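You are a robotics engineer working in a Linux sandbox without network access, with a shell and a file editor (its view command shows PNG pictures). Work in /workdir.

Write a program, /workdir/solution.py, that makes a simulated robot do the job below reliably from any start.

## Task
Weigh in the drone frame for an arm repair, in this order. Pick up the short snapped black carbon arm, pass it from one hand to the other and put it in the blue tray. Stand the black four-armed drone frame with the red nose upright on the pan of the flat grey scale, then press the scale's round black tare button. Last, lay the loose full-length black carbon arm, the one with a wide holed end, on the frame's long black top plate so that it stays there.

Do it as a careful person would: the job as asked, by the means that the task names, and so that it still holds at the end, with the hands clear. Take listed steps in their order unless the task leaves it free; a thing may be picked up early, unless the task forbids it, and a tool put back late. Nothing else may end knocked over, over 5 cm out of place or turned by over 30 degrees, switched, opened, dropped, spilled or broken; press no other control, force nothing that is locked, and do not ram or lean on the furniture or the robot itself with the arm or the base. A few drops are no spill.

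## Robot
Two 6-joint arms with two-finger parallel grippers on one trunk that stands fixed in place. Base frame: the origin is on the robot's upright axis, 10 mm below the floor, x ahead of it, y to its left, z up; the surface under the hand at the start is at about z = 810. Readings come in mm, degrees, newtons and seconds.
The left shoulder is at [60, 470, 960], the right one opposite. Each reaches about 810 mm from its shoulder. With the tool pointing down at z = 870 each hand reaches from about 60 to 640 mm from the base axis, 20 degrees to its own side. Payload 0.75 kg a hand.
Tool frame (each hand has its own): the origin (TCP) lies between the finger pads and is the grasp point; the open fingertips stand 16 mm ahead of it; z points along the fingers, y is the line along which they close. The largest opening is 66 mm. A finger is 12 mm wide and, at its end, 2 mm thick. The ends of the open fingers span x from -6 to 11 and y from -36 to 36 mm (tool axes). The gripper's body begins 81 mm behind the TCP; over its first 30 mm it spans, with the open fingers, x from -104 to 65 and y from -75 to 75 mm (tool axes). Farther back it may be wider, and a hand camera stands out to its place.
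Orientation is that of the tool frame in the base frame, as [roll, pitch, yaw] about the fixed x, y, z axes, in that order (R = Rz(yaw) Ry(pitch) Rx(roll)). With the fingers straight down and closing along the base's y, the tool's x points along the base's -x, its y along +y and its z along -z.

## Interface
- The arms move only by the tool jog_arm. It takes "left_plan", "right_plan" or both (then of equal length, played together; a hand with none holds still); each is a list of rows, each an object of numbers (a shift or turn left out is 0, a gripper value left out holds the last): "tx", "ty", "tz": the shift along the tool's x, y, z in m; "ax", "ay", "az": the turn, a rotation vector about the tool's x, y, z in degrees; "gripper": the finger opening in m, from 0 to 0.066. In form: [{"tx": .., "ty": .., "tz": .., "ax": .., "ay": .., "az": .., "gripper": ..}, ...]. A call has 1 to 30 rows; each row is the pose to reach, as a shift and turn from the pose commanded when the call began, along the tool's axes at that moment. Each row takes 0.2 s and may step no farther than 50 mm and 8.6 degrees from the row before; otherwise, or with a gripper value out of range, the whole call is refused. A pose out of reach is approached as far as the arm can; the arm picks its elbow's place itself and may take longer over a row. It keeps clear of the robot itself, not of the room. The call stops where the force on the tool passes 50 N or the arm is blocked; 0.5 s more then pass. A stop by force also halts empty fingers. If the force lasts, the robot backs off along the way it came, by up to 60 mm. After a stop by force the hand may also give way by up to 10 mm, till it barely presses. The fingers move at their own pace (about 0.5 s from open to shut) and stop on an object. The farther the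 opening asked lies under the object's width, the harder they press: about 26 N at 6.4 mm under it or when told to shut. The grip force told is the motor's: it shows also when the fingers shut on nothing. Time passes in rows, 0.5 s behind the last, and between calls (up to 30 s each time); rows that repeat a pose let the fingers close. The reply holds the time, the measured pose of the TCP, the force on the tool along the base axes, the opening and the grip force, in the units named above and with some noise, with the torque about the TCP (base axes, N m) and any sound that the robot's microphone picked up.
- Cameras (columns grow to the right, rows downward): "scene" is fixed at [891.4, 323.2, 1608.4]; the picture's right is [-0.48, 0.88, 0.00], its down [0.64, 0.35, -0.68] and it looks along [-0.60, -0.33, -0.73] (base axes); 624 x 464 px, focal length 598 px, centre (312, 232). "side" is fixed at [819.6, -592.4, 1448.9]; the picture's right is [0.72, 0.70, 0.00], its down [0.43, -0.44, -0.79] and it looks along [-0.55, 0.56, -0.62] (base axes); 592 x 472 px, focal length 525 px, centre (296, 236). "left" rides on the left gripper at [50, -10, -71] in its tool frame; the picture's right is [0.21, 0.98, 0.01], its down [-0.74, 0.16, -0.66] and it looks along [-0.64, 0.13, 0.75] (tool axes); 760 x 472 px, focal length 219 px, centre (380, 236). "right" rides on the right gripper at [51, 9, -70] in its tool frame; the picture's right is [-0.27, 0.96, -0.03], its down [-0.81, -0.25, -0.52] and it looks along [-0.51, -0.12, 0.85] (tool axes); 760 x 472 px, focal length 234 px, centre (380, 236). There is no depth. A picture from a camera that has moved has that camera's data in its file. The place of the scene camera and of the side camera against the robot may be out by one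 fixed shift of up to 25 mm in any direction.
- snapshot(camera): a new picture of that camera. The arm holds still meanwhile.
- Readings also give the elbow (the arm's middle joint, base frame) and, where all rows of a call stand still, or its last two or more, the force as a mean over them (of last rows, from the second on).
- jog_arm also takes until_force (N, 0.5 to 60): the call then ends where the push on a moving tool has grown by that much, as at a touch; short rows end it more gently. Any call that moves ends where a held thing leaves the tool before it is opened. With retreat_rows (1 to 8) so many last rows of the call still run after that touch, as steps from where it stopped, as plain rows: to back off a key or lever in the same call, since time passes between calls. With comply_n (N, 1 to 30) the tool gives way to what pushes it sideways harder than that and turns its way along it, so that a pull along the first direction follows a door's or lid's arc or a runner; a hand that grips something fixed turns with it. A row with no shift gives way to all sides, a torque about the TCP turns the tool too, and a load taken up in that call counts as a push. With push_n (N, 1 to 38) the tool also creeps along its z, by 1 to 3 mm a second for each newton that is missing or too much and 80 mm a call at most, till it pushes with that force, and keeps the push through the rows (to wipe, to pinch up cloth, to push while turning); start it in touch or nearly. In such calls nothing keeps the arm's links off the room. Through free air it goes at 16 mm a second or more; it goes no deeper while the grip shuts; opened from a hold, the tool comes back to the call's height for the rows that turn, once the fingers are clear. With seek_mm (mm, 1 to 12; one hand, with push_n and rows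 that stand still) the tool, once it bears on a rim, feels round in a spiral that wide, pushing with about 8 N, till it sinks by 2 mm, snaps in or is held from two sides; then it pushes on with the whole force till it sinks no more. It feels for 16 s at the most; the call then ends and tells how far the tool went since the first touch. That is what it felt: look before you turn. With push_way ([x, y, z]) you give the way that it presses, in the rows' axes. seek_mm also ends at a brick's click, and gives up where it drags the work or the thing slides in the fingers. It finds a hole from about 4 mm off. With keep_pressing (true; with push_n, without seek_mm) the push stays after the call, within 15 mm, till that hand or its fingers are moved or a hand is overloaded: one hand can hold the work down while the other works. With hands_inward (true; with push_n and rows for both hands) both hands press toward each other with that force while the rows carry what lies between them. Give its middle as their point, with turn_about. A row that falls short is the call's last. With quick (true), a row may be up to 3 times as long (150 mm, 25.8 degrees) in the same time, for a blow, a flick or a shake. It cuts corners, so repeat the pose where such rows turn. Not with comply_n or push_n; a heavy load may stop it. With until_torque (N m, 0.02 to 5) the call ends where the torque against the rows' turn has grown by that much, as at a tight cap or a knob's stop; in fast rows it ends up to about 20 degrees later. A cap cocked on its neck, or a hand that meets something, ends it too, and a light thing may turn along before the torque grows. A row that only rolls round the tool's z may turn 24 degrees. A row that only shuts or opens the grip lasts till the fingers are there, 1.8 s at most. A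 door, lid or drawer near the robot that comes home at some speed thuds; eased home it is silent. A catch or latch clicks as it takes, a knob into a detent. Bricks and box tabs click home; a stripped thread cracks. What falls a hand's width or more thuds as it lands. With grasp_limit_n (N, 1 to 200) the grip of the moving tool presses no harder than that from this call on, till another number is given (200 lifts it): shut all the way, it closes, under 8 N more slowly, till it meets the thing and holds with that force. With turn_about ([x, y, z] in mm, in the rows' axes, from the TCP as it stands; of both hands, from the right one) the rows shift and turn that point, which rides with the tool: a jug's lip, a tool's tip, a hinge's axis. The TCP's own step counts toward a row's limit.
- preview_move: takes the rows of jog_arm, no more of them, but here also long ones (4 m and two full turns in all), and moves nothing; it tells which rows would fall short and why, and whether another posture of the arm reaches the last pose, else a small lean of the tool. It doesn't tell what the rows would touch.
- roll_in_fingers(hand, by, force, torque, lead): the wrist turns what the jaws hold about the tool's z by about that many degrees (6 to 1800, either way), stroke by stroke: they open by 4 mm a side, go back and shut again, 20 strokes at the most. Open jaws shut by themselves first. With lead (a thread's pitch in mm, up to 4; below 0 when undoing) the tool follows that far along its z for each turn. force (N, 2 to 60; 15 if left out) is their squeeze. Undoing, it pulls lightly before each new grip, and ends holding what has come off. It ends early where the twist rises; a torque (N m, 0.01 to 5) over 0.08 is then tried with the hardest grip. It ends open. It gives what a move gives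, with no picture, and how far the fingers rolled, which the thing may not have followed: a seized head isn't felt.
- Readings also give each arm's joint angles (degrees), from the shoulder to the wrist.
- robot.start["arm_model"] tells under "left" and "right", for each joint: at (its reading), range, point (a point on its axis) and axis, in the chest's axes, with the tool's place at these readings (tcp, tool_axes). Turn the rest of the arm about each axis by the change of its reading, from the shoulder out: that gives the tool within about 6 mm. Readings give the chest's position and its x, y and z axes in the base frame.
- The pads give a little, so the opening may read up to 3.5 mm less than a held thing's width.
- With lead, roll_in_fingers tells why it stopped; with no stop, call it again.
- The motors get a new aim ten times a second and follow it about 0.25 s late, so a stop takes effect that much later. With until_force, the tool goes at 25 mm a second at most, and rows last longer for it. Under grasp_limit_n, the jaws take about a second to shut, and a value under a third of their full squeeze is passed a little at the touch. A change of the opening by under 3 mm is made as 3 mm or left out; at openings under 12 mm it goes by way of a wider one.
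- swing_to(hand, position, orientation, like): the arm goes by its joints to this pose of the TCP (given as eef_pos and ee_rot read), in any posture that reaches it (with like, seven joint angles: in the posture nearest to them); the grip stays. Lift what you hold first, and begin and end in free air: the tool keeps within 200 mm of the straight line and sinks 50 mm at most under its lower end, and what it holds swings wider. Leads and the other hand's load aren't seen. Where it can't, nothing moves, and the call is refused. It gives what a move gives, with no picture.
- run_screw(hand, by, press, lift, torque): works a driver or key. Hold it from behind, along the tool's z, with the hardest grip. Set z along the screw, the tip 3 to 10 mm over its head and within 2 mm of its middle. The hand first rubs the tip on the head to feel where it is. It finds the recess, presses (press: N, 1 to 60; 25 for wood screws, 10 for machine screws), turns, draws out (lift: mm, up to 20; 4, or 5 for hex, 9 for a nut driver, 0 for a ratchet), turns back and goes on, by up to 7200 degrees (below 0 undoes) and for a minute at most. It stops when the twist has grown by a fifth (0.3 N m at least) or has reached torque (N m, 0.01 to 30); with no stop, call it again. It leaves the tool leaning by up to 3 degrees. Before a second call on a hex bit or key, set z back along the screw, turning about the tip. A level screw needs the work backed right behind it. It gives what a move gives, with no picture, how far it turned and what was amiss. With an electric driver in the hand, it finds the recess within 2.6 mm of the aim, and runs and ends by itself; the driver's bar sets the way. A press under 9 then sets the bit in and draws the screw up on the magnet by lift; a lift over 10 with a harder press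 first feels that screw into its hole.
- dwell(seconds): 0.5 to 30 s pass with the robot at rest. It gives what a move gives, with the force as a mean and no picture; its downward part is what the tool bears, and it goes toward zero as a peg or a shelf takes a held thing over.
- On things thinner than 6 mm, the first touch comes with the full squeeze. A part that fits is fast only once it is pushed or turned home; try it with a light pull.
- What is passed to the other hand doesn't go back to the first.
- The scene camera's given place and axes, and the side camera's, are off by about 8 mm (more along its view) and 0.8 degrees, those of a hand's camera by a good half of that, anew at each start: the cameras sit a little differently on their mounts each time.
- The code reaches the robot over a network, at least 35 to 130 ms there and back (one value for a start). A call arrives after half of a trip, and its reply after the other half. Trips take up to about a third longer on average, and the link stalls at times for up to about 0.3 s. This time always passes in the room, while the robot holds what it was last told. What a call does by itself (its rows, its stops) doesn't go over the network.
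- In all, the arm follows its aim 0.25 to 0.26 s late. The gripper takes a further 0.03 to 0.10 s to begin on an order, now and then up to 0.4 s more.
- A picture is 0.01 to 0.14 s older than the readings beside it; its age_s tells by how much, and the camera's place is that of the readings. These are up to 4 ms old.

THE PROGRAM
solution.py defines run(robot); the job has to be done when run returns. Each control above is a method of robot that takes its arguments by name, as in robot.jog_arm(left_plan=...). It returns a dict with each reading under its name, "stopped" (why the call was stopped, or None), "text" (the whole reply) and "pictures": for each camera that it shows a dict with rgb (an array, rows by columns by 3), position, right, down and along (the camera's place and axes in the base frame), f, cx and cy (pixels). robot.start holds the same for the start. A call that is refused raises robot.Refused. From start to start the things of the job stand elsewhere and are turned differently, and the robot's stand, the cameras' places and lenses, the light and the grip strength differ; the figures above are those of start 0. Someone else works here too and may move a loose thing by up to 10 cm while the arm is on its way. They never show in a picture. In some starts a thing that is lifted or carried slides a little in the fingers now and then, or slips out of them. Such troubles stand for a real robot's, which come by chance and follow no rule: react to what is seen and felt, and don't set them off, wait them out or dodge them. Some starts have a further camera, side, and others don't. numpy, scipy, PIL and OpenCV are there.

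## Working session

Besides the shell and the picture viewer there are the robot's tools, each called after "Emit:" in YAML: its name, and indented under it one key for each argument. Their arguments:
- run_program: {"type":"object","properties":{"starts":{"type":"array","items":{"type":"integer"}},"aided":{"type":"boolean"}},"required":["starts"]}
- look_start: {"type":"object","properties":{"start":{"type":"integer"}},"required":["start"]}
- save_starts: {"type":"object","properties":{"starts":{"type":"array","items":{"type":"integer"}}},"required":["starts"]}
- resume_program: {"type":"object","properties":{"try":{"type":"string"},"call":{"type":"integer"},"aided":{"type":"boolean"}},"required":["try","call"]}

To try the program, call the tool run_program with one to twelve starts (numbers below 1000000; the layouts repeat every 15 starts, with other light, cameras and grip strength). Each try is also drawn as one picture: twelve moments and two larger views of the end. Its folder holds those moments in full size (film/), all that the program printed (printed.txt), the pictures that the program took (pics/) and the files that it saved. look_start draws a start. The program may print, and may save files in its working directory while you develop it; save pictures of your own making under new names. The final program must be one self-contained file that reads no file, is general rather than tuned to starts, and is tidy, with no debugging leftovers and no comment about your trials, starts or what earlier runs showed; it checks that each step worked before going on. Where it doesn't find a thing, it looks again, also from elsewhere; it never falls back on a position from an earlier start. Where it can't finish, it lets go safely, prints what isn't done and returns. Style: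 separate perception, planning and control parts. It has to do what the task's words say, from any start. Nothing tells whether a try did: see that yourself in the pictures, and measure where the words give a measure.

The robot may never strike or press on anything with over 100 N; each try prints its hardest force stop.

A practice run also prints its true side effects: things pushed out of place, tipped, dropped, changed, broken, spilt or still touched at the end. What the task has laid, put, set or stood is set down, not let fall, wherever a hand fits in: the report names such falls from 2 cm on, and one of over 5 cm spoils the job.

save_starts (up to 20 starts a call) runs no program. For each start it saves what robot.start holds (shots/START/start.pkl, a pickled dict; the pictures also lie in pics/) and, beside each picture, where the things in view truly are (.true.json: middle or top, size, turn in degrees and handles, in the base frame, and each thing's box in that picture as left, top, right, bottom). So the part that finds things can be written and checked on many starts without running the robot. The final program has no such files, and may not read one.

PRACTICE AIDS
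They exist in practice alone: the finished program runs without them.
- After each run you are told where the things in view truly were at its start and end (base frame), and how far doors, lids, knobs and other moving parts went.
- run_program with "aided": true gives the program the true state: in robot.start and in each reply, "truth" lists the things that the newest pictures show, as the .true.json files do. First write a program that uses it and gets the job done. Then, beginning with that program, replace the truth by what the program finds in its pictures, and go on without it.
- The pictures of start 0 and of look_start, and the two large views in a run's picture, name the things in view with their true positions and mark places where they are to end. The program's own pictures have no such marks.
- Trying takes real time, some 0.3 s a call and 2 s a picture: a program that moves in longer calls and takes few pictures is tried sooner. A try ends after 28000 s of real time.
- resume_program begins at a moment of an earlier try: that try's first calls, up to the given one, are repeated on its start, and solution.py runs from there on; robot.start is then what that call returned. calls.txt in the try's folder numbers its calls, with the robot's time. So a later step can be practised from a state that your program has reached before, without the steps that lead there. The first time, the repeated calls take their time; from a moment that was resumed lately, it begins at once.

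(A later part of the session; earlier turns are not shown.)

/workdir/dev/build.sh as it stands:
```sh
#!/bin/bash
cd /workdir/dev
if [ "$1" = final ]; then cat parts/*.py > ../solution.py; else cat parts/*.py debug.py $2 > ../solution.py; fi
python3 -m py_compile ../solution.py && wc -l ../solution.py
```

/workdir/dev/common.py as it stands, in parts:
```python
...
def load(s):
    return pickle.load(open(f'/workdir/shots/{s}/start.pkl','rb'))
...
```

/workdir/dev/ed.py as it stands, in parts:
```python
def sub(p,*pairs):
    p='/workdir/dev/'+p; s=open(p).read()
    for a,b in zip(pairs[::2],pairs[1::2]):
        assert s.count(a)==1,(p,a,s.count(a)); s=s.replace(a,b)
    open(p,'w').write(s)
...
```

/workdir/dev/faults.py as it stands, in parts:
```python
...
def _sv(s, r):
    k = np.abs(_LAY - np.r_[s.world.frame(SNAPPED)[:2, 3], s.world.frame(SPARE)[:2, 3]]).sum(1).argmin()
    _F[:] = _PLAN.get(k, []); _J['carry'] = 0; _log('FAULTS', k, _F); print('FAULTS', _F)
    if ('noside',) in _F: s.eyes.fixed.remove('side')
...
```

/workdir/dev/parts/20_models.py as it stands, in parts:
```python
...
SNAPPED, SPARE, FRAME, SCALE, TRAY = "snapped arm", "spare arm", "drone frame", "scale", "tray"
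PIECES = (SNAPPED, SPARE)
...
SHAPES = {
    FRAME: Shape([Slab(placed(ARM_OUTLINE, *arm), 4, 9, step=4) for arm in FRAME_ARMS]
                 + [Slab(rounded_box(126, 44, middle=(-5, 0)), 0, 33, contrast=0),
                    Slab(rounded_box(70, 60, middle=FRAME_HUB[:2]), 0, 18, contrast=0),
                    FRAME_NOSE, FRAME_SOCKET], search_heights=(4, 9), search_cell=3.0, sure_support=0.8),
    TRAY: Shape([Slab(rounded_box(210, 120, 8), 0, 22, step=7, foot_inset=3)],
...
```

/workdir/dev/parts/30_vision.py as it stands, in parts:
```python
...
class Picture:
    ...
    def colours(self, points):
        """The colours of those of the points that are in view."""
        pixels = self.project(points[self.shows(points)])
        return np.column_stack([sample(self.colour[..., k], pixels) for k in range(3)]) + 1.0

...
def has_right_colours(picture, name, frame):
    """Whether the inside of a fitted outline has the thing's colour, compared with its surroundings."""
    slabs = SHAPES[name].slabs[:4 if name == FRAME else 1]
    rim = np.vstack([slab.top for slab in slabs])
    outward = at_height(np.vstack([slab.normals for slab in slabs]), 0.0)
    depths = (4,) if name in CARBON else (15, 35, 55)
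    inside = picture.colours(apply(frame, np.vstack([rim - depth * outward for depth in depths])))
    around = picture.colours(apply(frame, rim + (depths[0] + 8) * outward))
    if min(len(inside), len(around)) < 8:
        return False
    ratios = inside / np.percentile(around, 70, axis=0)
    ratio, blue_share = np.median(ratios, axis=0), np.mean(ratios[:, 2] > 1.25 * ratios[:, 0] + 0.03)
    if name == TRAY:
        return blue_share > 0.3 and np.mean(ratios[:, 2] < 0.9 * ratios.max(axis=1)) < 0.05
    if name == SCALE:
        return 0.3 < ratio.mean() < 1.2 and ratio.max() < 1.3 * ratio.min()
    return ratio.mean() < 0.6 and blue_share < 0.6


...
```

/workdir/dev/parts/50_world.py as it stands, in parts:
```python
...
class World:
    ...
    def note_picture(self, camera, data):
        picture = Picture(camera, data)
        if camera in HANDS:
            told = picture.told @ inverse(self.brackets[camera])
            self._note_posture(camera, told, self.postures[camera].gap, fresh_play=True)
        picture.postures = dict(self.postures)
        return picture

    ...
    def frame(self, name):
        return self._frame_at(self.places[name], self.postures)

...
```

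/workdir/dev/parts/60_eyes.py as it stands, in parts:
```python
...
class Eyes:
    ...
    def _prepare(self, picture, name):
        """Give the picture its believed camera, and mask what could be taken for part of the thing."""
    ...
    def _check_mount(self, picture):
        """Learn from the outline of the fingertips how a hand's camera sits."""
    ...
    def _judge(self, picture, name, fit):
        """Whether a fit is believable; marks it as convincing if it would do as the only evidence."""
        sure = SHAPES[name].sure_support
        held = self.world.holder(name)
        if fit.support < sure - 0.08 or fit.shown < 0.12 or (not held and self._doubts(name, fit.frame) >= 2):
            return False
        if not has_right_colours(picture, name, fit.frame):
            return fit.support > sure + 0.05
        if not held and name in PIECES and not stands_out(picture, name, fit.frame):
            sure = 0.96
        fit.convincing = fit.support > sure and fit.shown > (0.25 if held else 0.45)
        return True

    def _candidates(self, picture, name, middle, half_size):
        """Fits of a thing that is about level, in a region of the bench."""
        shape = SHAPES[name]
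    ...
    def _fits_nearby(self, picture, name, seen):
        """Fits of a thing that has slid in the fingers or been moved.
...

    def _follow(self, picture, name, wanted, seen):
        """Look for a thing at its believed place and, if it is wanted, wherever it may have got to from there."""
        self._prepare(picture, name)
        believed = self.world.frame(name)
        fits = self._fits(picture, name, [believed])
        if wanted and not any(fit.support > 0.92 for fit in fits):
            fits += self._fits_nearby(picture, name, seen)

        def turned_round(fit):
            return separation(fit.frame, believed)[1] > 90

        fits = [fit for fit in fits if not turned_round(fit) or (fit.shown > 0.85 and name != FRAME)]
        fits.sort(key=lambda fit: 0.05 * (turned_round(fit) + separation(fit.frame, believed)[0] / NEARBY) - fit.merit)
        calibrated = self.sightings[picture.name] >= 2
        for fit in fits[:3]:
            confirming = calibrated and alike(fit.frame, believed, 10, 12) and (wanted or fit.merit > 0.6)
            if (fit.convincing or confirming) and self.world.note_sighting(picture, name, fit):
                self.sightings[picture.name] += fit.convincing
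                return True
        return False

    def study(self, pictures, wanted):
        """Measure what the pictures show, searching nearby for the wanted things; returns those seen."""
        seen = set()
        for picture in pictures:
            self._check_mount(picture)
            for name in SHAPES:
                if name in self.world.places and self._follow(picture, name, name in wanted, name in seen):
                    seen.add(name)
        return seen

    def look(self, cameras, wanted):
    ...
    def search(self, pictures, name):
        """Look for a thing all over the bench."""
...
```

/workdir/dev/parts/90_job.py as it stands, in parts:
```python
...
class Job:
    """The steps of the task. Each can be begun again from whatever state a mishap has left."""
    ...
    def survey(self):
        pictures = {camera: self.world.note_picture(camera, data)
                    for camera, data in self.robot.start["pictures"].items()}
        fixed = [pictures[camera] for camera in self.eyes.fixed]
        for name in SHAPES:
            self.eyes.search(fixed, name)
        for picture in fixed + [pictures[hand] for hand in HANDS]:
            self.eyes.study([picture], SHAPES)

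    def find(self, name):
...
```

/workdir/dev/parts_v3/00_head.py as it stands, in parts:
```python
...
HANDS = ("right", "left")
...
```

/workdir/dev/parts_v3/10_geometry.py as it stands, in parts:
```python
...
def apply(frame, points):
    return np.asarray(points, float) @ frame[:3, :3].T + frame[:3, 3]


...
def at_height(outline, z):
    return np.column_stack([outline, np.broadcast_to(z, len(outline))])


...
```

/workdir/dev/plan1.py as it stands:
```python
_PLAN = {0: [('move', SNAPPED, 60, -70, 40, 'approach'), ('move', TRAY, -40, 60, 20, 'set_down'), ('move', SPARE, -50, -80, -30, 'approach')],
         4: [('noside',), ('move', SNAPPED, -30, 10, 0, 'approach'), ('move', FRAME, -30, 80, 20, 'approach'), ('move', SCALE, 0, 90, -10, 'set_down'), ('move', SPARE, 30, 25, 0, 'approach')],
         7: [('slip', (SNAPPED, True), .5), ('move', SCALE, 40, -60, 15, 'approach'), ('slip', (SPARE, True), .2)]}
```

View /workdir/runs/021_start3019/pics/000_scene.png

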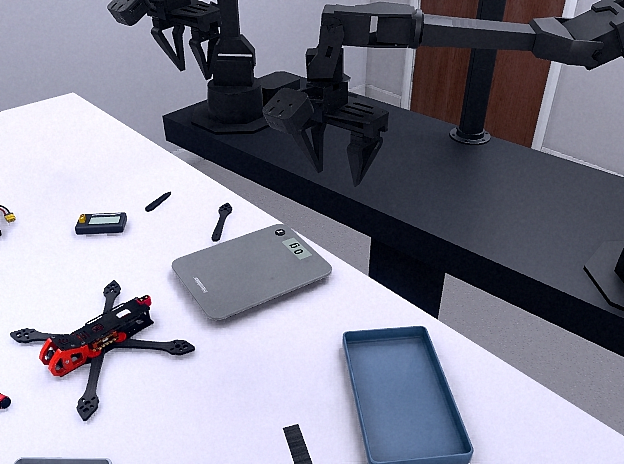

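```bash
cd /workdir/dev; cat t5.py | head -60; ls /workdir/shots | wc -l; ls /workdir/runs | tail -30
```

```text
import sys,time,os,glob
exec(''.join(open(f).read() for f in sorted(glob.glob('/workdir/dev/parts/[0-6]*.py'))))
from common import load,truth,grid,save
from proto import truth_poses
np.set_printoptions(precision=1,suppress=True,linewidth=200)
S=sorted(int(x) for x in os.listdir('../shots'))
NM=dict(snapped=SNAPPED,spare=SPARE,drone=FRAME,scale=SCALE,tray=TRAY)
class R: pass
sur=[]
_s=Estimator.surprise
def surprise(self,e):
    v=_s(self,e); sur.append(round(v)); return v
Estimator.surprise=surprise
for s in S[int(sys.argv[1]):int(sys.argv[2])]:
    r=R(); r.start=st=load(s); W={NM[k]:v for k,v in truth_poses(truth(s).values()).items()}; t=time.time(); sur.clear()
    w=World(st); e=Eyes(r,w); pics={c:w.note_picture(c,d) for c,d in st['pictures'].items()}
    line=f'{s} '
    for n in SHAPES:
        if not e.search([pics[c] for c in e.fixed],n): line+=' NO '+n
    for c in e.fixed+list(HANDS):
        seen=e.study([pics[c]],SHAPES); line+=f' {c[:2]}:'+''.join(n[1] if n in seen else '-' for n in SHAPES)
    A=np.array([w.frame(n)[:2,3] for n in W if n in w.places]);B=np.array([W[n][:2,3] for n in W if n in w.places])
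    A=(A-A.mean(0))@[1,1j];B=(B-B.mean(0))@[1,1j];z=(B*A.conj()).sum();res=abs(A*z/abs(z)-B)
    print(line,list(e.finger_sightings.values()),'res',res.max().round(1),[(n,round(wrapped(yaw_of(w.frame(n))-yaw_of(W[n])))) for n in W if n!=TRAY and abs(wrapped(yaw_of(w.frame(n))-yaw_of(W[n])))>5],'sur',max(sur),int(np.median(sur)),'sz',np.array([w.estimate[n][0] for n in SHAPES]),round(time.time()-t),'s',flush=True)
40
013_start17
013_start23
013_start25
014_start18
014_start23
014_start27
015_start2010
015_start2011
015_start2012
015_start2013
015_start2014
015_start2015
015_start2016
015_start2017
015_start2018
015_start2019
015_start2020
015_start2021
016_start2010
017_start2010
018_start2010
019_start2010
020_start3000
020_start3012
020_start3013
020_start3014
021_start3012
021_start3015
021_start3019
021_start3022
```

```bash
cd /workdir/dev; cat > d3.py <<'E'
import sys,time,os,glob
exec(''.join(open(f).read() for f in sorted(glob.glob('/workdir/dev/parts/*.py'))))
from common import load,truth
np.set_printoptions(precision=2,suppress=True,linewidth=200)
S=sorted(int(x) for x in os.listdir('../shots'))
class R: pass
def rat(picture,name,frame,depths):
    slabs = SHAPES[name].slabs[:4 if name == FRAME else 1]
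    rim = np.vstack([slab.top for slab in slabs])
    outward = at_height(np.vstack([slab.normals for slab in slabs]), 0.0)
    inside = picture.colours(apply(frame, np.vstack([rim - depth * outward for depth in depths])))
    around = picture.colours(apply(frame, rim + 23 * outward))
    if min(len(inside), len(around)) < 8: return None
    r = inside / np.percentile(around, 70, axis=0)
    if name==TRAY: r=r[r.mean(1)<np.percentile(r.mean(1),30)]
    return np.percentile(r[:,2]-1.25*r[:,0],40), np.median(r[:,1]/r[:,0]), np.median(r[:,2]-r[:,0])
for s in S[int(sys.argv[1]):int(sys.argv[2])]:
    r=R(); r.start=st=load(s)
    j=Job(r); j.survey(); e,w=j.eyes,j.world
    for c,d in st['pictures'].items():
        p=w.note_picture(c,d)
        for n in (SNAPPED,SPARE,TRAY):
            if n in w.places:
                e._prepare(p,n); v=rat(p,n,w.frame(n),(4,) if n!=TRAY else (4,7,10))
                if v: print(s,c,n.split()[0],*np.round(v,3),flush=True)
E
nproc; for a in 0 10 20 30; do python3 d3.py $a $((a+10)) > o_$a.txt & done; wait; cat o_0.txt o_10.txt o_20.txt o_30.txt | python3 -c "
import sys,numpy as np,collections
D=collections.defaultdict(list)
for l in sys.stdin:
    s,c,n,*v=l.split(); D[n,c].append(list(map(float,v)))
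np.set_printoptions(precision=3,suppress=True,linewidth=200)
for k in sorted(D): a=np.array(D[k]); print(k,len(a),*[np.percentile(a[:,i],[0,10,50,90,100]) for i in range(3)])
"
```

```text
2
('snapped', 'left') 24 [-0.246 -0.119 -0.068 -0.037 -0.013] [0.784 0.824 0.899 0.991 1.071] [-0.075 -0.059 -0.026  0.006  0.03 ]
('snapped', 'right') 38 [-0.249 -0.098 -0.064 -0.029  0.018] [0.747 0.848 0.91  1.014 1.078] [-0.073 -0.05  -0.018  0.013  0.055]
('snapped', 'scene') 40 [-0.207 -0.117 -0.062 -0.027  0.009] [0.801 0.829 0.93  1.011 1.122] [-0.074 -0.046 -0.019  0.012  0.044]
('snapped', 'side') 40 [-0.235 -0.112 -0.068 -0.025  0.008] [0.757 0.808 0.932 0.999 1.087] [-0.078 -0.056 -0.022  0.001  0.036]
('spare', 'left') 35 [-0.122 -0.109 -0.071 -0.043  0.008] [0.811 0.861 0.927 0.991 1.049] [-0.066 -0.053 -0.02   0.011  0.047]
('spare', 'right') 37 [-0.231 -0.119 -0.071 -0.041  0.001] [0.766 0.869 0.927 0.999 1.05 ] [-0.072 -0.05  -0.017  0.01   0.057]
('spare', 'scene') 40 [-0.133 -0.107 -0.065 -0.036  0.002] [0.835 0.873 0.944 1.001 1.097] [-0.061 -0.044 -0.018  0.009  0.044]
('spare', 'side') 40 [-0.134 -0.106 -0.067 -0.032  0.003] [0.825 0.857 0.933 0.993 1.078] [-0.067 -0.046 -0.019  0.007  0.038]
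('tray', 'left') 40 [0.098 0.116 0.17  0.228 0.3  ] [1.491 1.771 2.317 3.586 7.985] [0.121 0.15  0.195 0.251 0.318]
('tray', 'right') 28 [-0.532 -0.084  0.185  0.287  0.612] [0.997 1.166 1.747 2.654 4.503] [-0.097  0.101  0.242  0.345  0.688]
('tray', 'scene') 40 [0.086 0.126 0.185 0.238 0.298] [1.417 1.715 2.464 4.531 7.509] [0.131 0.146 0.206 0.26  0.337]
('tray', 'side') 40 [0.112 0.122 0.175 0.264 0.273] [1.571 1.826 2.338 3.58  4.574] [0.14  0.151 0.204 0.289 0.294]
```

```bash
cd /workdir/dev; rm o_*.txt; cat > e.py <<'E'
from ed import sub
sub('parts/30_vision.py',
'''    return ratio.mean() < 0.6 and blue_share < 0.6
''',
'''    like_the_tray = blue_share > 0.6 and ratio[1] > 1.28 * ratio[0]
    return ratio.mean() < 0.6 and not like_the_tray
''')
sub('parts/60_eyes.py',
'''    def _follow(self, picture, name, wanted, seen):
        """Look for a thing at its believed place and, if it is wanted, wherever it may have got to from there."""
''',
'''    def _follow(self, picture, name, wanted, rival):
        """Look for a thing at its believed place and, if it is wanted, wherever it may have got to from there.

        Returns the merit of the sighting, or 0. A far camera overrules a rival sighting only with a higher merit.
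        """
''')
sub('parts/60_eyes.py','fits += self._fits_nearby(picture, name, seen)','fits += self._fits_nearby(picture, name, seen=rival > 0)')
sub('parts/60_eyes.py',
'''        for fit in fits[:3]:
''','''        for fit in fits[:3]:
            fit.convincing &= picture.name in HANDS or fit.merit > rival
''')
sub('parts/60_eyes.py',
'''                return True
        return False

    def study''','''                return fit.merit
        return 0.0

    def study''')
sub('parts/60_eyes.py',
'''        seen = set()
        for picture in pictures:
            self._check_mount(picture)
            for name in SHAPES:
                if name in self.world.places and self._follow(picture, name, name in wanted, name in seen):
                    seen.add(name)
        return seen
''','''        merits = {name: 0.0 for name in SHAPES if name in self.world.places}
        for picture in pictures:
            self._check_mount(picture)
            for name, merit in merits.items():
                merits[name] = max(merit, self._follow(picture, name, name in wanted, rival=merit))
        return {name for name, merit in merits.items() if merit > 0}
''')
sub('parts/90_job.py',
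'''        fixed = [pictures[camera] for camera in self.eyes.fixed]
        for name in SHAPES:
            self.eyes.search(fixed, name)
        for picture in fixed + [pictures[hand] for hand in HANDS]:
            self.eyes.study([picture], SHAPES)
''','''        fixed, riding = ([pictures[camera] for camera in cameras] for cameras in (self.eyes.fixed, HANDS))
        for name in SHAPES:
            self.eyes.search(fixed, name)
        for picture in fixed + riding:
            self.eyes.study([picture], SHAPES)
        for name in SHAPES:
            if name not in self.world.places:
                self.eyes.search(riding, name)
''')
sub('faults.py','''    k = np.abs(_LAY - np.r_[s.world.frame(SNAPPED)[:2, 3], s.world.frame(SPARE)[:2, 3]]).sum(1).argmin()''',
'''    k = np.nansum(np.abs(_LAY - np.concatenate([s.world.frame(n)[:2, 3] if n in s.world.places else [np.nan] * 2 for n in PIECES])), axis=1).argmin()''')
E
python3 e.py; python3 d1.py | head -5; (timeout 550 python3 t5.py 0 20 > o1.txt & timeout 550 python3 t5.py 20 40 > o2.txt; wait); cat o1.txt o2.txt | cut -c1-150
```

```text
['drone frame', 'tray', 'scale', 'spare arm', 'snapped arm'] 798.4519230712197
scene [(0, array([ 386., -346.])), (22, array([ 410., -340.]))]
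   [ 386.2 -347.2  797.5] 14 0.83 1.0 True True
   [ 383.1 -345.5  799.8] -165 0.97 1.0 True True
   [ 408.9 -340.   798.7] 14 0.59 1.0 True False
0  sc:rrcpn si:rrcpn ri:rrcpn le:-rcp- [1, 1] res 1.3 [] sur 6 1 sz [ 1.1 -0.5 -0.4  0.8 -1.2] 8 s
1  sc:rrcpn si:rrcpn ri:rrcpn le:-rcpn [1, 1] res 0.9 [] sur 10 1 sz [ 1.1 -0.1 -0.4  0.9 -0.2] 8 s
2  sc:rrcpn si:rrcpn ri:----n le:rrcp- [1, 1] res 1.6 [] sur 8 1 sz [ 1.4 -1.3  0.2  0.8 -0.3] 8 s
3  sc:rrcpn si:rrcpn ri:---pn le:rrcpn [1, 1] res 0.7 [] sur 16 1 sz [ 0.9  0.1  0.1  0.5 -0.9] 8 s
4  sc:rrcpn si:rrcpn ri:r-cpn le:-rcp- [1, 1] res 1.1 [] sur 7 0 sz [ 0.6  0.1 -0.3  0.3 -0. ] 8 s
5  sc:rrcpn si:rrcpn ri:----n le:rrcp- [1, 1] res 2.8 [] sur 10 2 sz [ 1.3 -0.3  0.6  1.  -2.8] 8 s
6  sc:rrcpn si:rrcpn ri:---pn le:rrcpn [1, 1] res 0.7 [] sur 33 1 sz [ 0.8 -0.8 -0.3  1.   0.2] 8 s
7  sc:rrcpn si:rrcpn ri:r-cpn le:rrcp- [1, 1] res 1.3 [] sur 7 1 sz [ 1.  -1.2 -0.3  0.8 -0.4] 8 s
8  sc:rrcpn si:rrcpn ri:rrcpn le:rrc-n [1, 1] res 1.6 [] sur 14 1 sz [ 1.1  0.1  0.1  1.  -0.6] 8 s
9  sc:rrcpn si:rrcpn ri:---pn le:rrcpn [1, 1] res 1.4 [] sur 6 1 sz [ 0.3 -0.1 -0.2 -0.1 -0.5] 9 s
10  sc:rrcpn si:rrcpn ri:--cpn le:rrc-n [1, 1] res 1.8 [] sur 4 0 sz [ 1.   0.3  0.3  0.5 -2.4] 9 s
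11  sc:rrcpn si:rrcpn ri:r--pn le:rrcpn [1, 1] res 1.2 [] sur 11 1 sz [ 1.2 -0.1  0.1  0.5 -3.5] 8 s
12  sc:rrcpn si:rrcpn ri:r-cpn le:rrcpn [1, 1] res 0.8 [] sur 11 1 sz [ 0.9 -0.3 -0.6  0.3 -0.4] 8 s
13  sc:rrcpn si:rrcpn ri:--c-n le:rrcpn [1, 1] res 1.7 [] sur 19 1 sz [ 1.4  0.6 -0.1  0.8  0.6] 9 s
14  sc:rrcpn si:rrcpn ri:--cp- le:rrcpn [1, 1] res 1.3 [] sur 5 0 sz [ 1.   0.4 -0.3  0.4 -1.6] 9 s
15  sc:rrcpn si:rrcpn ri:rrcpn le:rrcp- [1, 1] res 1.5 [] sur 4 0 sz [ 0.5 -0.5 -1.2  0.2 -0.5] 8 s
16  sc:rrcpn si:rrcpn ri:r-cpn le:-rcpn [1, 1] res 0.9 [] sur 7 0 sz [ 1.  -1.  -0.6  0.5  0.2] 8 s
17  sc:rrcpn si:rrcpn ri:r-cpn le:rrcp- [1, 1] res 1.2 [] sur 19 1 sz [ 1.4 -0.6  0.3  0.7 -1.5] 9 s
18  sc:rrcpn si:rrcpn ri:-rcpn le:-rcpn [1, 1] res 1.4 [] sur 16 1 sz [ 1.2  0.2  0.2  0.7 -1.4] 8 s
19  sc:rrcpn si:rrcpn ri:rrcpn le:rrcpn [1, 1] res 1.1 [] sur 11 1 sz [ 1.2  0.6  0.2  0.6 -0.9] 8 s
20  sc:rrcpn si:rrcpn ri:----- le:rrcpn [1, 1] res 2.1 [] sur 17 1 sz [ 1.1 -0.2  0.4  0.7 -0.4] 8 s
21  sc:rrcpn si:rrcpn ri:-r-pn le:-r-pn [1, 1] res 1.5 [] sur 34 1 sz [ 0.7 -0.3 -0.7  0.8 -0.9] 9 s
22  sc:rrcpn si:rrcpn ri:r-cpn le:rrcp- [1, 1] res 2.1 [] sur 8 1 sz [ 1.4  0.2  0.1  0.8 -2.2] 8 s
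23  sc:rrcpn si:rrcpn ri:rrcpn le:rrcpn [1, 1] res 0.9 [] sur 11 1 sz [ 0.8 -0.  -0.   0.4 -2. ] 9 s
24  sc:rrcpn si:rrc-n ri:--cpn le:rrcp- [1, 1] res 8.2 [] sur 52 1 sz [ 0.7 -0.3 -0.6 -0.1 -0.5] 9 s
25  sc:rrcpn si:rrcpn ri:--cpn le:rrcp- [1, 1] res 1.0 [] sur 10 0 sz [ 1.1  0.2 -0.2  0.9 -0.3] 9 s
26  sc:rrcpn si:rrcpn ri:--cpn le:-r--- [1, 1] res 1.0 [] sur 5 1 sz [ 0.5 -0.3 -0.8 -0.1 -0.6] 8 s
27  sc:rrcpn si:rrcpn ri:--cpn le:rrcp- [1, 1] res 1.0 [] sur 9 1 sz [ 0.9  0.7 -0.1  0.5 -0.1] 8 s
28  sc:rrcpn si:rrcpn ri:----n le:rrcpn [1, 1] res 1.1 [] sur 15 0 sz [ 0.9  0.6 -0.5  0.3 -0.6] 9 s
29  sc:rrcpn si:rrcpn ri:r-cp- le:rrcpn [1, 1] res 0.8 [] sur 5 1 sz [ 0.9 -0.8 -0.6  0.5 -0.7] 9 s
1030  sc:rrcpn si:rrcpn ri:--cpn le:rrcpn [1, 1] res 2.8 [] sur 9 0 sz [ 1.3 -0.2  0.2  1.  -2.4] 8 s
1031  sc:rrcpn si:rrcpn ri:r-cpn le:rrc-- [1, 1] res 0.7 [] sur 21 1 sz [ 0.9 -0.5 -0.5 -0.  -1.2] 8 s
20032  sc:rrcpn si:rrcpn ri:-r-pn le:rrcp- [1, 1] res 2.4 [] sur 7 1 sz [ 1.4 -0.   0.2  1.2 -2.7] 9 s
20033  sc:rrcpn si:rrcpn ri:-rcpn le:rrcpn [1, 1] res 0.7 [] sur 11 1 sz [ 0.6 -0.5 -0.6  0.2 -0.9] 9 s
300034  sc:rrcpn si:rrcpn ri:rrcpn le:rrcpn [1, 1] res 1.2 [] sur 5 0 sz [ 0.5 -0.1 -0.4  0.1 -0.2] 8 s
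300035  sc:rrcpn si:rrcpn ri:---pn le:rrcp- [1, 1] res 1.6 [] sur 11 1 sz [ 1.2 -0.2 -0.4  0.6 -2.1] 9 s
777036  sc:rrcpn si:rrcpn ri:r-cpn le:rrcp- [1, 1] res 3.0 [] sur 23 2 sz [ 2.  -2.1  0.6  1.4 -2.2] 9 s
777037  sc:rrcpn si:rrcpn ri:r-cpn le:rrc-n [1, 1] res 1.1 [] sur 10 1 sz [ 1.   0.2 -0.2  0.9 -0.6] 9 s
999038  sc:rrcpn si:rrcpn ri:-rcpn le:rrcpn [1, 1] res 0.9 [] sur 9 1 sz [ 0.8  0.1 -0.5  0.1 -1.5] 9 s
999039  sc:rrcpn si:rrcpn ri:----n le:rrcpn [1, 1] res 0.7 [] sur 3 1 sz [ 0.6 -0.5 -0.7  0.1 -0.2] 8 s
```

```bash
cd /workdir/dev; (timeout 500 python3 mock.py 0 8 > o1.txt 2>&1 & timeout 500 python3 mock.py 8 15 > o2.txt 2>&1; wait); cat o1.txt o2.txt | cut -c1-170 | tail -32; ./build.sh dev "faults.py plan1.py"
```

```text
0  80 35 r:sn l:sn r:dr r:sp The job is done.
1  78 39 r:sn l:sn r:dr r:sp The job is done.
2  83 39 r:sn l:sn l:dr r:sp The job is done.
3  83 37 r:sn l:sn l:dr r:sp The job is done.
4  81 39 r:sn l:sn r:dr r:sp The job is done.
5  82 36 r:sn l:sn l:dr l:sp The job is done.
6  84 36 r:sn l:sn r:dr r:sp The job is done.
7  79 39 r:sn l:sn r:dr r:sp The job is done.
8  81 35 r:sn l:sn r:dr r:sp The job is done.
9  79 39 r:sn l:sn l:dr r:sp The job is done.
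10  80 39 r:sn l:sn l:dr r:sp The job is done.
11  82 37 r:sn l:sn r:dr r:sp The job is done.
12  82 38 r:sn l:sn l:dr r:sp The job is done.
13  78 38 r:sn l:sn l:dr l:sp The job is done.
14  79 39 r:sn l:sn l:dr r:sp The job is done.
1949 ../solution.py
```

Emit:
run_program:
  starts: [3019,3015,3034]
  aided: true

```text
start 3019: the program ran to its end; ended at 203 s after 126 calls; force stops 0; side effects: none; picture: runs/022_start3019/film.png
truly, at the start (base frame, mm): snapped carbon arm middle [384.0, -343.0, 798.0], turned -164.0 degrees; parts tray top [470.0, 282.0, 798.0], turned -132.0 degrees; drone frame middle [662.0, -87.0, 813.0], turned -92.0 degrees; bench scale pan top [437.0, -49.0, 814.0], turned -106.0 degrees; bench scale tare button middle [322.0, -74.0, 815.0], slid to -0.0 (shut 0.0, open 2.0); spare carbon arm middle [351.0, -198.0, 798.0], turned -142.0 degrees; carbon top plate middle [650.0, -86.0, 827.0], turned -92.0 degrees; bench scale middle [420.0, -44.0, 805.0], turned -106.0 degrees; parts tray middle [470.0, 282.0, 807.0], turned -132.0 degrees; battery checker middle [506.0, -348.0, 809.0], turned -43.0 degrees; drone battery socket middle [594.0, -88.0, 825.0], turned -92.0 degrees; rear left drone arm middle [629.0, -28.0, 802.0], turned 126.0 degrees; crosswise carbon strip end middle [614.0, 239.0, 796.0], turned to 0.0 degrees (shut -100.0, open 100.0); rear right drone arm middle [624.0, -142.0, 802.0], turned -130.0 degrees; middle plate with press nuts middle [671.0, -87.0, 807.0], turned -92.0 degrees; front left drone arm middle [718.0, -32.0, 802.0], turned 50.0 degrees
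truly, at the end (base frame, mm): snapped carbon arm middle [467.0, 284.0, 802.0], turned -132.0 degrees; parts tray top [470.0, 282.0, 798.0], turned -132.0 degrees; drone frame middle [433.0, -50.0, 831.0], turned -106.0 degrees; bench scale pan top [437.0, -49.0, 814.0], turned -106.0 degrees; bench scale tare button middle [322.0, -74.0, 815.0], slid to -0.0 (shut 0.0, open 2.0); spare carbon arm middle [421.0, -43.0, 849.0], turned -105.0 degrees; carbon top plate middle [421.0, -47.0, 845.0], turned -106.0 degrees; battery checker middle [506.0, -348.0, 809.0], turned -43.0 degrees; parts tray middle [470.0, 282.0, 807.0], turned -132.0 degrees; rear right drone arm middle [383.0, -95.0, 820.0], turned -144.0 degrees; front right drone arm middle [469.0, -119.0, 820.0], turned -68.0 degrees; main plug of the large battery middle [605.0, -499.0, 800.0], turned 62.0 degrees; plate screw middle [491.0, -80.0, 855.0], turned -106.0 degrees; carbon nose plate middle [485.0, -65.0, 852.0], turned -106.0 degrees; drone battery socket middle [366.0, -36.0, 843.0], turned -106.0 degrees; crosswise carbon strip end middle [614.0, 239.0, 796.0], turned to 0.0 degrees (shut -100.0, open 100.0)
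truly, parts that move: bench scale tare button slides from 0 (shut) to 2 (open) mm: -0 at the start, -0 to 2 on the way, -0 at the end; crosswise carbon strip end turns from -100 (shut) to 100 (open) degrees: 0 at the start, 0 to 0 on the way, 0 at the end; woven carbon strip end turns from -100 (shut) to 100 (open) degrees: -0 at the start, -0 to -0 on the way, -0 at the end; lengthwise carbon strip end turns from -100 (shut) to 100 (open) degrees: -0 at the start, -0 to -0 on the way, -0 at the end; flight camera turns from 5 (shut) to 50 (open) degrees: 35 at the start, 35 to 35 on the way, 35 at the end
FAULTS [('noside',), ('move', 'snapped arm', -30, 10, 0, 'approach'), ('move', 'drone frame', -30, 80, 20, 'approach'), ('move', 'scale', 0, 90, -10, 'set_down'), ('move', 'spare arm', 30, 25, 0, 'approach')]
The job is done.

start 3015: the program ran to its end; ended at 213 s after 136 calls; force stops 0; side effects: none; picture: runs/022_start3015/film.png
truly, at the start (base frame, mm): snapped carbon arm middle [350.0, -341.0, 812.0], turned -14.0 degrees; parts tray top [435.0, 277.0, 812.0], turned 164.0 degrees; drone frame middle [657.0, -129.0, 827.0], turned -94.0 degrees; bench scale pan top [440.0, -76.0, 828.0], turned -103.0 degrees; bench scale tare button middle [326.0, -107.0, 829.0], slid to -0.0 (shut 0.0, open 2.0); spare carbon arm middle [417.0, -196.0, 812.0], turned -4.0 degrees; carbon top plate middle [645.0, -128.0, 841.0], turned -94.0 degrees; bench scale middle [422.0, -72.0, 819.0], turned -103.0 degrees; battery checker middle [487.0, -383.0, 823.0], turned -150.0 degrees; parts tray middle [435.0, 277.0, 821.0], turned 164.0 degrees; drone battery socket middle [588.0, -128.0, 839.0], turned -94.0 degrees; rear right drone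 arm middle [618.0, -183.0, 816.0], turned -132.0 degrees
truly, at the end (base frame, mm): snapped carbon arm middle [438.0, 276.0, 816.0], turned 15.0 degrees; parts tray top [436.0, 276.0, 812.0], turned 164.0 degrees; drone frame middle [439.0, -69.0, 845.0], turned -89.0 degrees; bench scale pan top [440.0, -76.0, 828.0], turned -103.0 degrees; bench scale tare button middle [326.0, -107.0, 829.0], slid to -0.0 (shut 0.0, open 2.0); spare carbon arm middle [426.0, -73.0, 863.0], turned 90.0 degrees; carbon top plate middle [426.0, -70.0, 859.0], turned -89.0 degrees; parts tray middle [436.0, 276.0, 821.0], turned 164.0 degrees; battery checker middle [487.0, -383.0, 823.0], turned -150.0 degrees; rear right drone arm middle [403.0, -127.0, 834.0], turned -127.0 degrees; drone battery socket middle [370.0, -74.0, 857.0], turned -89.0 degrees; front right drone arm middle [492.0, -126.0, 834.0], turned -51.0 degrees; bench scale middle [422.0, -72.0, 819.0], turned -103.0 degrees; middle plate with press nuts middle [447.0, -69.0, 839.0], turned -89.0 degrees; carbon nose plate middle [493.0, -69.0, 866.0], turned -89.0 degrees; main plug of the large battery middle [591.0, -540.0, 814.0], turned 61.0 degrees
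truly, parts that move: bench scale tare button slides from 0 (shut) to 2 (open) mm: -0 at the start, -0 to 2 on the way, -0 at the end; crosswise carbon strip end turns from -100 (shut) to 100 (open) degrees: 0 at the start, 0 to 0 on the way, 0 at the end; woven carbon strip end turns from -100 (shut) to 100 (open) degrees: -0 at the start, -0 to -0 on the way, -0 at the end; lengthwise carbon strip end turns from -100 (shut) to 100 (open) degrees: -0 at the start, -0 to -0 on the way, -0 at the end; flight camera turns from 5 (shut) to 50 (open) degrees: 35 at the start, 35 to 35 on the way, 35 at the end
FAULTS [('move', 'snapped arm', 60, -70, 40, 'approach'), ('move', 'tray', -40, 60, 20, 'set_down'), ('move', 'spare arm', -50, -80, -30, 'approach')]
Trouble: the drone frame slipped out of the right hand.
The job is done.

start 3034: the program ran to its end; ended at 199 s after 127 calls; force stops 0; side effects: none; picture: runs/022_start3034/film.png
truly, at the start (base frame, mm): snapped carbon arm middle [384.0, -343.0, 798.0], turned -164.0 degrees; parts tray top [470.0, 282.0, 798.0], turned -132.0 degrees; drone frame middle [662.0, -87.0, 813.0], turned -92.0 degrees; bench scale pan top [437.0, -49.0, 814.0], turned -106.0 degrees; bench scale tare button middle [322.0, -74.0, 815.0], slid to -0.0 (shut 0.0, open 2.0); spare carbon arm middle [351.0, -198.0, 798.0], turned -142.0 degrees; carbon top plate middle [650.0, -86.0, 827.0], turned -92.0 degrees; bench scale middle [420.0, -44.0, 805.0], turned -106.0 degrees; parts tray middle [470.0, 282.0, 807.0], turned -132.0 degrees; battery checker middle [506.0, -348.0, 809.0], turned -43.0 degrees; drone battery socket middle [594.0, -88.0, 825.0], turned -92.0 degrees; rear left drone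 arm middle [629.0, -28.0, 802.0], turned 126.0 degrees; crosswise carbon strip end middle [614.0, 239.0, 796.0], turned to 0.0 degrees (shut -100.0, open 100.0); rear right drone arm middle [624.0, -142.0, 802.0], turned -130.0 degrees; middle plate with press nuts middle [671.0, -87.0, 807.0], turned -92.0 degrees; crosswise carbon strip middle [653.0, 303.0, 796.0], turned -121.0 degrees
truly, at the end (base frame, mm): snapped carbon arm middle [471.0, 278.0, 802.0], turned -134.0 degrees; parts tray top [469.0, 283.0, 798.0], turned -132.0 degrees; drone frame middle [436.0, -50.0, 831.0], turned -105.0 degrees; bench scale pan top [437.0, -49.0, 814.0], turned -106.0 degrees; bench scale tare button middle [322.0, -74.0, 815.0], slid to -0.0 (shut 0.0, open 2.0); spare carbon arm middle [424.0, -42.0, 849.0], turned -105.0 degrees; carbon top plate middle [423.0, -46.0, 845.0], turned -105.0 degrees; parts tray middle [469.0, 283.0, 807.0], turned -132.0 degrees; battery checker middle [506.0, -348.0, 809.0], turned -43.0 degrees; rear right drone arm middle [386.0, -95.0, 820.0], turned -143.0 degrees; front right drone arm middle [472.0, -118.0, 820.0], turned -67.0 degrees; main plug of the large battery middle [605.0, -499.0, 800.0], turned 62.0 degrees; crosswise carbon strip end middle [614.0, 239.0, 796.0], turned to 0.0 degrees (shut -100.0, open 100.0); large battery black lead middle [611.0, -540.0, 810.0]; drone battery socket middle [368.0, -36.0, 843.0], turned -105.0 degrees; carbon nose plate middle [488.0, -64.0, 852.0], turned -105.0 degrees
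truly, parts that move: bench scale tare button slides from 0 (shut) to 2 (open) mm: -0 at the start, -0 to 2 on the way, -0 at the end; crosswise carbon strip end turns from -100 (shut) to 100 (open) degrees: 0 at the start, 0 to 0 on the way, 0 at the end; woven carbon strip end turns from -100 (shut) to 100 (open) degrees: -0 at the start, -0 to -0 on the way, -0 at the end; lengthwise carbon strip end turns from -100 (shut) to 100 (open) degrees: -0 at the start, -0 to -0 on the way, -0 at the end; flight camera turns from 5 (shut) to 50 (open) degrees: 35 at the start, 35 to 35 on the way, 35 at the end
FAULTS [('noside',), ('move', 'snapped arm', -30, 10, 0, 'approach'), ('move', 'drone frame', -30, 80, 20, 'approach'), ('move', 'scale', 0, 90, -10, 'set_down'), ('move', 'spare arm', 30, 25, 0, 'approach')]
The job is done.
```

```bash
cd /workdir/dev; grep -n "STAND_FRAME\|TROUBLE\|PRESS_TARE" ../runs/022_start3015/log.txt; awk '/STAND_FRAME/{f=1} /PRESS_TARE/{f=0} f' ../runs/022_start3015/log.txt | cut -c1-230; ./an 022 200
```

```text
106:STAND_FRAME_ON_SCALE
139:TROUBLE the drone frame slipped out of the right hand
152:STAND_FRAME_ON_SCALE
200:PRESS_TARE_BUTTON
STAND_FRAME_ON_SCALE
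PICK drone frame
APPROACH drone frame
  plan drone frame right cost 8.6 (619.1,-121.1,34.8 y177 t-38,0)
    #51 t90 anchor [-0.9  0.5 -0.3]
    #52 t95 l n21  [331.1 357.7 994. ] F [13. -7.  3.] gap 28.6 65.8 
    #53 t97 l n7  [ 309.4  363.8 1013.7] F [13. -6.  4.] gap 28.6 65.8 
        miss [ 0.1  0.6 -1.1] 0.1deg q [ 24. -16. 116.  -1.  80.   1.] 
    #54 t100 r n16  [ 560.1 -120.7  931.5] F [-17. -18.  -1.] gap 65.5 65.8 
        miss [-0.6  1.  -0.8] 0.5deg q [ 45.  39.  64. -38.  58.  60.] 
    #55 PIC right: dr 0.97/0.9/1
      drone frame seen (654.0,-123.2,-0.0 y-3 t-0,0)  true [ 657. -129.  810.  845.] -4.0 0
    #56 t102 r n6  [ 600.7 -125.4  881.2] F [-21. -17.   2.] gap 65.5 65.8 
        miss [ 0.7 -2.4  0.1] 0.7deg q [ 41.  49.  56. -38.  54.  58.] 
    #57 PIC right: dr 0.97/0.7/1
      drone frame seen (654.2,-123.2,-0.0 y-3 t-0,0)  true [ 657. -129.  810.  845.] -4.0 0
    #58 t104 r n6  [ 626.4 -124.4  857.1] F [-23. -20.   1.] gap 65.5 65.8 
        miss [-1.   0.  -1.2] 0.4deg q [ 40.  56.  47. -36.  55.  55.] 
    #59 t106 r n3  [ 630.  -122.3  849.5] F [-6. -4.  4.] gap 65.5 65.8 
        miss [2.7 1.9 4.3] 0.8deg q [ 40.  57.  47. -37.  53.  57.] 
    #60 t107 r n3  [ 630.  -122.9  849. ] F [2. 1. 4.] gap 65.5 65.8 
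        miss [2.7 1.3 3.8] 0.8deg q [ 40.  57.  47. -37.  53.  57.] 
    #61 t108 r n3  [ 628.8 -125.1  846.1] F [-2. -2.  3.] gap 65.5 65.8 
        miss [ 1.4 -0.9  0.6] 0.4deg q [ 40.  57.  47. -37.  53.  57.] 
    #62 t111 r n12  [ 628.6 -125.1  845.7] F [-2. -2.  6.] gap 41.9 65.8 
  GRASP drone frame 41.9
    #63 t113 r n5  [ 627.3 -125.2  869.2] F [ -3.  -2. -11.] gap 41.9 65.8 
        miss [-1.2  0.4 -8.3] 0.8deg q [ 40.  55.  46. -35.  57.  54.] 
    #64 PIC right: dr 0.99/0.4/1
      drone frame seen (653.4,-122.7,24.1 y-2 t-1,-0) [-0.5  0.1  0.  -0.2 -0.1 -0.6] true [ 656. -129.  832.  869.] -3.0 1
SET_DOWN drone frame
CARRY drone frame
    #65 t115 r n4  [ 628.1 -125.5  892.9] F [-16. -14.  -2.] gap 0.0 65.8 stopped in row 4 (right hand): the held thing left the tool; the commanded pose is now the measured one
TROUBLE the drone frame slipped out of the right hand
FIND drone frame
    #66 t117 r n5  [ 628.5 -127.   938.9] F [-4. -3. -9.] gap 0.0 65.8 
        miss [ 0.4 -1.3 19.4] 1.9deg q [ 40.  51.  41. -34.  63.  50.] 
    #67 t117 anchor [-0.3 -0.5 -4.3]
    #68 t121 r n17  [ 305.9 -375.9 1015.9] F [13.  4.  2.] gap 0.0 65.8 
        miss [-1.8  0.7 -0.6] 0.2deg q [ 24. -15. 115.  -4.  84.  -1.] 
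    #69 PIC scene: dr 0.98/1.0/0 tr 0.96/1.0/1 sc 0.86/0.9/1 sp 0.88/1.0/2 sn 0.97/1.0/1
    #70 PIC side: dr 0.98/1.0/1 tr 0.97/1.0/2 sc 0.62/1.0/12 sp 0.98/1.0/0 sn 0.99/1.0/7
      drone frame seen (638.0,-126.7,-0.0 y-3 t-0,0)  true [ 641. -132.  810.  845.] -4.0 0
      scale seen (418.5,-67.7,0.4 y-12 t0,-0)  true [422. -72. 810. 828.] -13.0 0
      tray seen (430.3,280.7,-0.3 y164 t-0,-0)  true [436. 276. 810. 832.] 164.0 0
      drone frame seen (638.0,-126.7,-0.0 y-3 t-0,0)  true [ 641. -132.  810.  845.] -4.0 0
STAND_FRAME_ON_SCALE
PICK drone frame
APPROACH drone frame
  plan drone frame right cost 10.0 (619.2,-125.6,34.8 y177 t-38,0)
    #71 t126 r n16  [ 560.  -126.7  936.4] F [-16. -18.  -2.] gap 65.9 65.8 
        miss [-1.2 -1.   3.5] 0.3deg q [ 44.  37.  67. -39.  56.  61.] 
    #72 PIC right: dr 0.97/1.0/1
      drone frame seen (638.1,-126.7,-0.0 y-3 t0,0)  true [ 641. -132.  810.  845.] -4.0 0
    #73 t128 r n7  [ 600.4 -127.5  882.4] F [-20. -16.   1.] gap 65.9 65.8 
        miss [ 0.4 -0.3  1.5] 0.4deg q [ 41.  48.  59. -38.  52.  59.] 
    #74 PIC right: dr 0.98/0.6/2
      drone frame seen (638.1,-126.7,-0.0 y-3 t0,0)  true [ 641. -132.  810.  845.] -4.0 0
    #75 t130 r n5  [ 627.5 -129.4  859.6] F [-24. -19.   1.] gap 65.9 65.8 
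        miss [ 0.3 -0.6  1.5] 0.2deg q [ 39.  55.  49. -36.  53.  56.] 
    #76 t132 r n4  [ 628.4 -129.5  846.3] F [2. 3. 5.] gap 65.9 65.8 
        miss [ 1.3 -0.8  1.2] 0.1deg q [ 39.  56.  49. -37.  52.  56.] 
    #77 t134 r n12  [ 628.  -129.9  844.4] F [-17. -14.   2.] gap 40.5 65.8 
  GRASP drone frame 40.5
    #78 t136 r n5  [ 628.  -129.6  879.4] F [ -4.  -3. -11.] gap 40.5 65.8 
        miss [0.  0.7 3.2] 0.5deg q [ 39.  53.  48. -35.  56.  54.] 
    #79 PIC right: dr 0.99/0.4/1
      drone frame seen (638.2,-126.5,36.4 y-3 t0,0) [-0.4  0.1 -0.4 -0.2  0.  -0.5] true [ 641. -133.  845.  880.] -4.0 0
SET_DOWN drone frame
CARRY drone frame
    #80 t139 r n11  [431.8 -74.  891.8] F [11. 18. -6.] gap 40.5 65.8 
        miss [ 1.1  0.3 -0.9] 0.3deg q [ 59.  31.  88. -48.  50.  82.] 
    #81 PIC scene: dr 0.94/0.8/1 tr 0.96/1.0/0 sc 0.93/0.7/3 sn 0.97/1.0/0
    #82 PIC side: dr 0.96/1.0/1 tr 0.97/1.0/1 sc 0.66/0.4/10 sp 0.98/0.9/0 sn 0.99/1.0/4
    #83 PIC right: dr 0.99/0.4/1 sc 0.99/0.1/1 sp 0.99/0.6/2
      drone frame seen (436.9,-70.8,45.8 y2 t-0,0) [-0.5  0.1 -0.4 -0.2  0.1 -0.4] true [442. -75. 855. 890.] 2.0 0
      scale seen (418.7,-67.7,0.4 y-12 t0,-0)  true [422. -72. 810. 828.] -13.0 0
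    #84 t141 r n4  [430.8 -74.5 877. ] F [1. 3. 4.] gap 40.5 65.8 
        miss [-0.2  0.  -0.5] 0.1deg q [ 59.  32.  89. -50.  48.  84.] 
    #85 t142 r n3  [431.  -74.3 871.3] F [3. 4. 4.] gap 40.5 65.8 
        miss [ 0.2  0.1 -0.2] 0.1deg q [ 59.  33.  90. -51.  48.  85.] 
    #86 t144 r n5 {'until_force': 4.0} [431.9 -73.8 864.6] F [ 0.  2. -0.] gap 40.5 65.8 TOUCHED
  TOUCH miss -0.1
    #87 t145 r n1  [430.9 -74.2 864.5] F [ 0. -0. -9.] gap 40.5 65.8 
    #88 t145 r n1  [430.6 -74.6 864.8] F [ -2.  -1. -10.] gap 40.5 65.8 
    #89 t146 r n1  [431.8 -74.2 868.5] F [  2.   5. -10.] gap 40.5 65.8 
    #90 t148 r n5  [432.7 -73.9 871.6] F [ 2.  2. -7.] gap 58.4 65.8 
    #91 t150 r n4  [433.7 -73.4 908.9] F [ -1.  -2. -10.] gap 58.4 65.8 
        miss [1.  1.2 7.5] 0.8deg q [ 59.  29.  88. -49.  50.  82.] 
    #92 t152 r n7  [397.7 -77.6 956.9] F [11. 17. -2.] gap 65.9 65.8 
        miss [ 1.2 -1.5  0.9] 0.2deg q [ 63.  22.  91. -47.  56.  81.] 
    #93 PIC right: dr 0.97/0.8/0 tr 0.99/0.3/2 sc 0.92/0.3/2 sp 0.99/0.9/3
      drone frame seen (435.1,-64.8,18.3 y1 t0,-0)  true [439. -69. 828. 863.] 0.0 0
      scale seen (418.7,-67.9,0.3 y-12 t0,-0)  true [422. -72. 810. 828.] -13.0 0
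== 022_start3015: -0.0 -0.3 -0.1 -0.6 -0.0 -0.9  L 28.5  clicks 1 carries 6 plans 7
 #41 PIC left: tr! 0.91/0.4/32 tr 0.90/0.4/21 sn 0.90/0.6/4
TROUBLE the drone frame slipped out of the right hand
FIND drone frame
#5 right sn* 0.95/1.0/0;#35 scene tr* 0.96/0.9/386,3;#107 right sp* 0.98/1.0/6;
== 022_start3019: 1.7 -1.7 3.2 -0.0 2.0 -1.4  L 28.5  clicks 1 carries 5 plans 6
 #65 PIC scene: dr 0.96/1.0/8 tr! 0.95/1.0/90,48 sp 0.98/1.0/0 sn 0.98/1.0/1
 scale NOT SEEN (393.9,52.0,0.0 y-27 t0,0) true [420. -44. 796. 814.] -16.0 0
FIND scale
 #68 PIC scene: dr 0.95/0.9/15 tr! 0.94/1.0/114,49 sc* 0.89/0.7/1396,4 sn 0.98/1.0/0
 tray NOT SEEN (452.0,288.0,-0.1 y-133 t-0,0) true [470. 282. 796. 818.] -132.0 0
 #71 PIC scene: dr 0.97/0.9/15 tr! 0.94/1.0/119,49 sc 0.88/0.5/9 sp 0.99/0.8/1 sn 0.98/1.0/0
 #111 PIC scene: dr 0.97/0.8/1 tr! 0.94/1.0/128,50 sc 0.90/0.6/3 sn 0.98/1.0/0
 spare arm NOT SEEN (397.3,-37.7,88.5 y-107 t-1,0) [-1.2 -0.3 1.2 0.4 3.1 0.4] true [423. -43. 883. 897.] -106.0 4
 #126 PIC scene: dr 0.97/0.9/1 tr! 0.94/1.0/133,53 sc 0.90/0.6/2 sp 0.99/0.2/2 sn 0.98/1.0/0
#35 scene tr* 0.88/0.8/82,19;#36 left tr* 0.93/0.6/41,13;#51 right dr* 0.95/1.0/484,0;#68 scene sc* 0.89/0.7/1396,4;#96 right sp* 0.98/1.0/275,2;
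== 022_start3034: 2.0 -1.9 0.1 -0.1 1.7 -1.2  L 28.0  clicks 1 carries 6 plans 6
 #19 PIC right: dr 0.99/0.2/2 sc! 0.72/0.5/46,31 sn 0.84/0.5/19
 drone frame NOT SEEN (639.3,-77.2,-0.0 y-3 t-0,-0) true [662. -87. 796. 831.] -2.0 0
 spare arm NOT SEEN (411.9,-19.1,86.2 y-104 t-1,1) [ 0.2 -0.3 1.7 0.5 6.9 0.4] true [434. -31. 881. 893.] -103.0 3
 spare arm NOT SEEN (403.0,-29.0,81.8 y-105 t-0,0) [ 0.2 -0.3 1.6 0.5 6.9 0.3] true [425. -40. 877. 888.] -104.0 3
#54 right dr* 0.81/1.0/455,1;#67 scene sc* 0.84/0.7/1394,2;#96 right sp* 0.98/0.9/267,1;#100 right dr* 0.81/0.6/221,79,1;#111 scene dr* 0.96/0.8/106,2;
```

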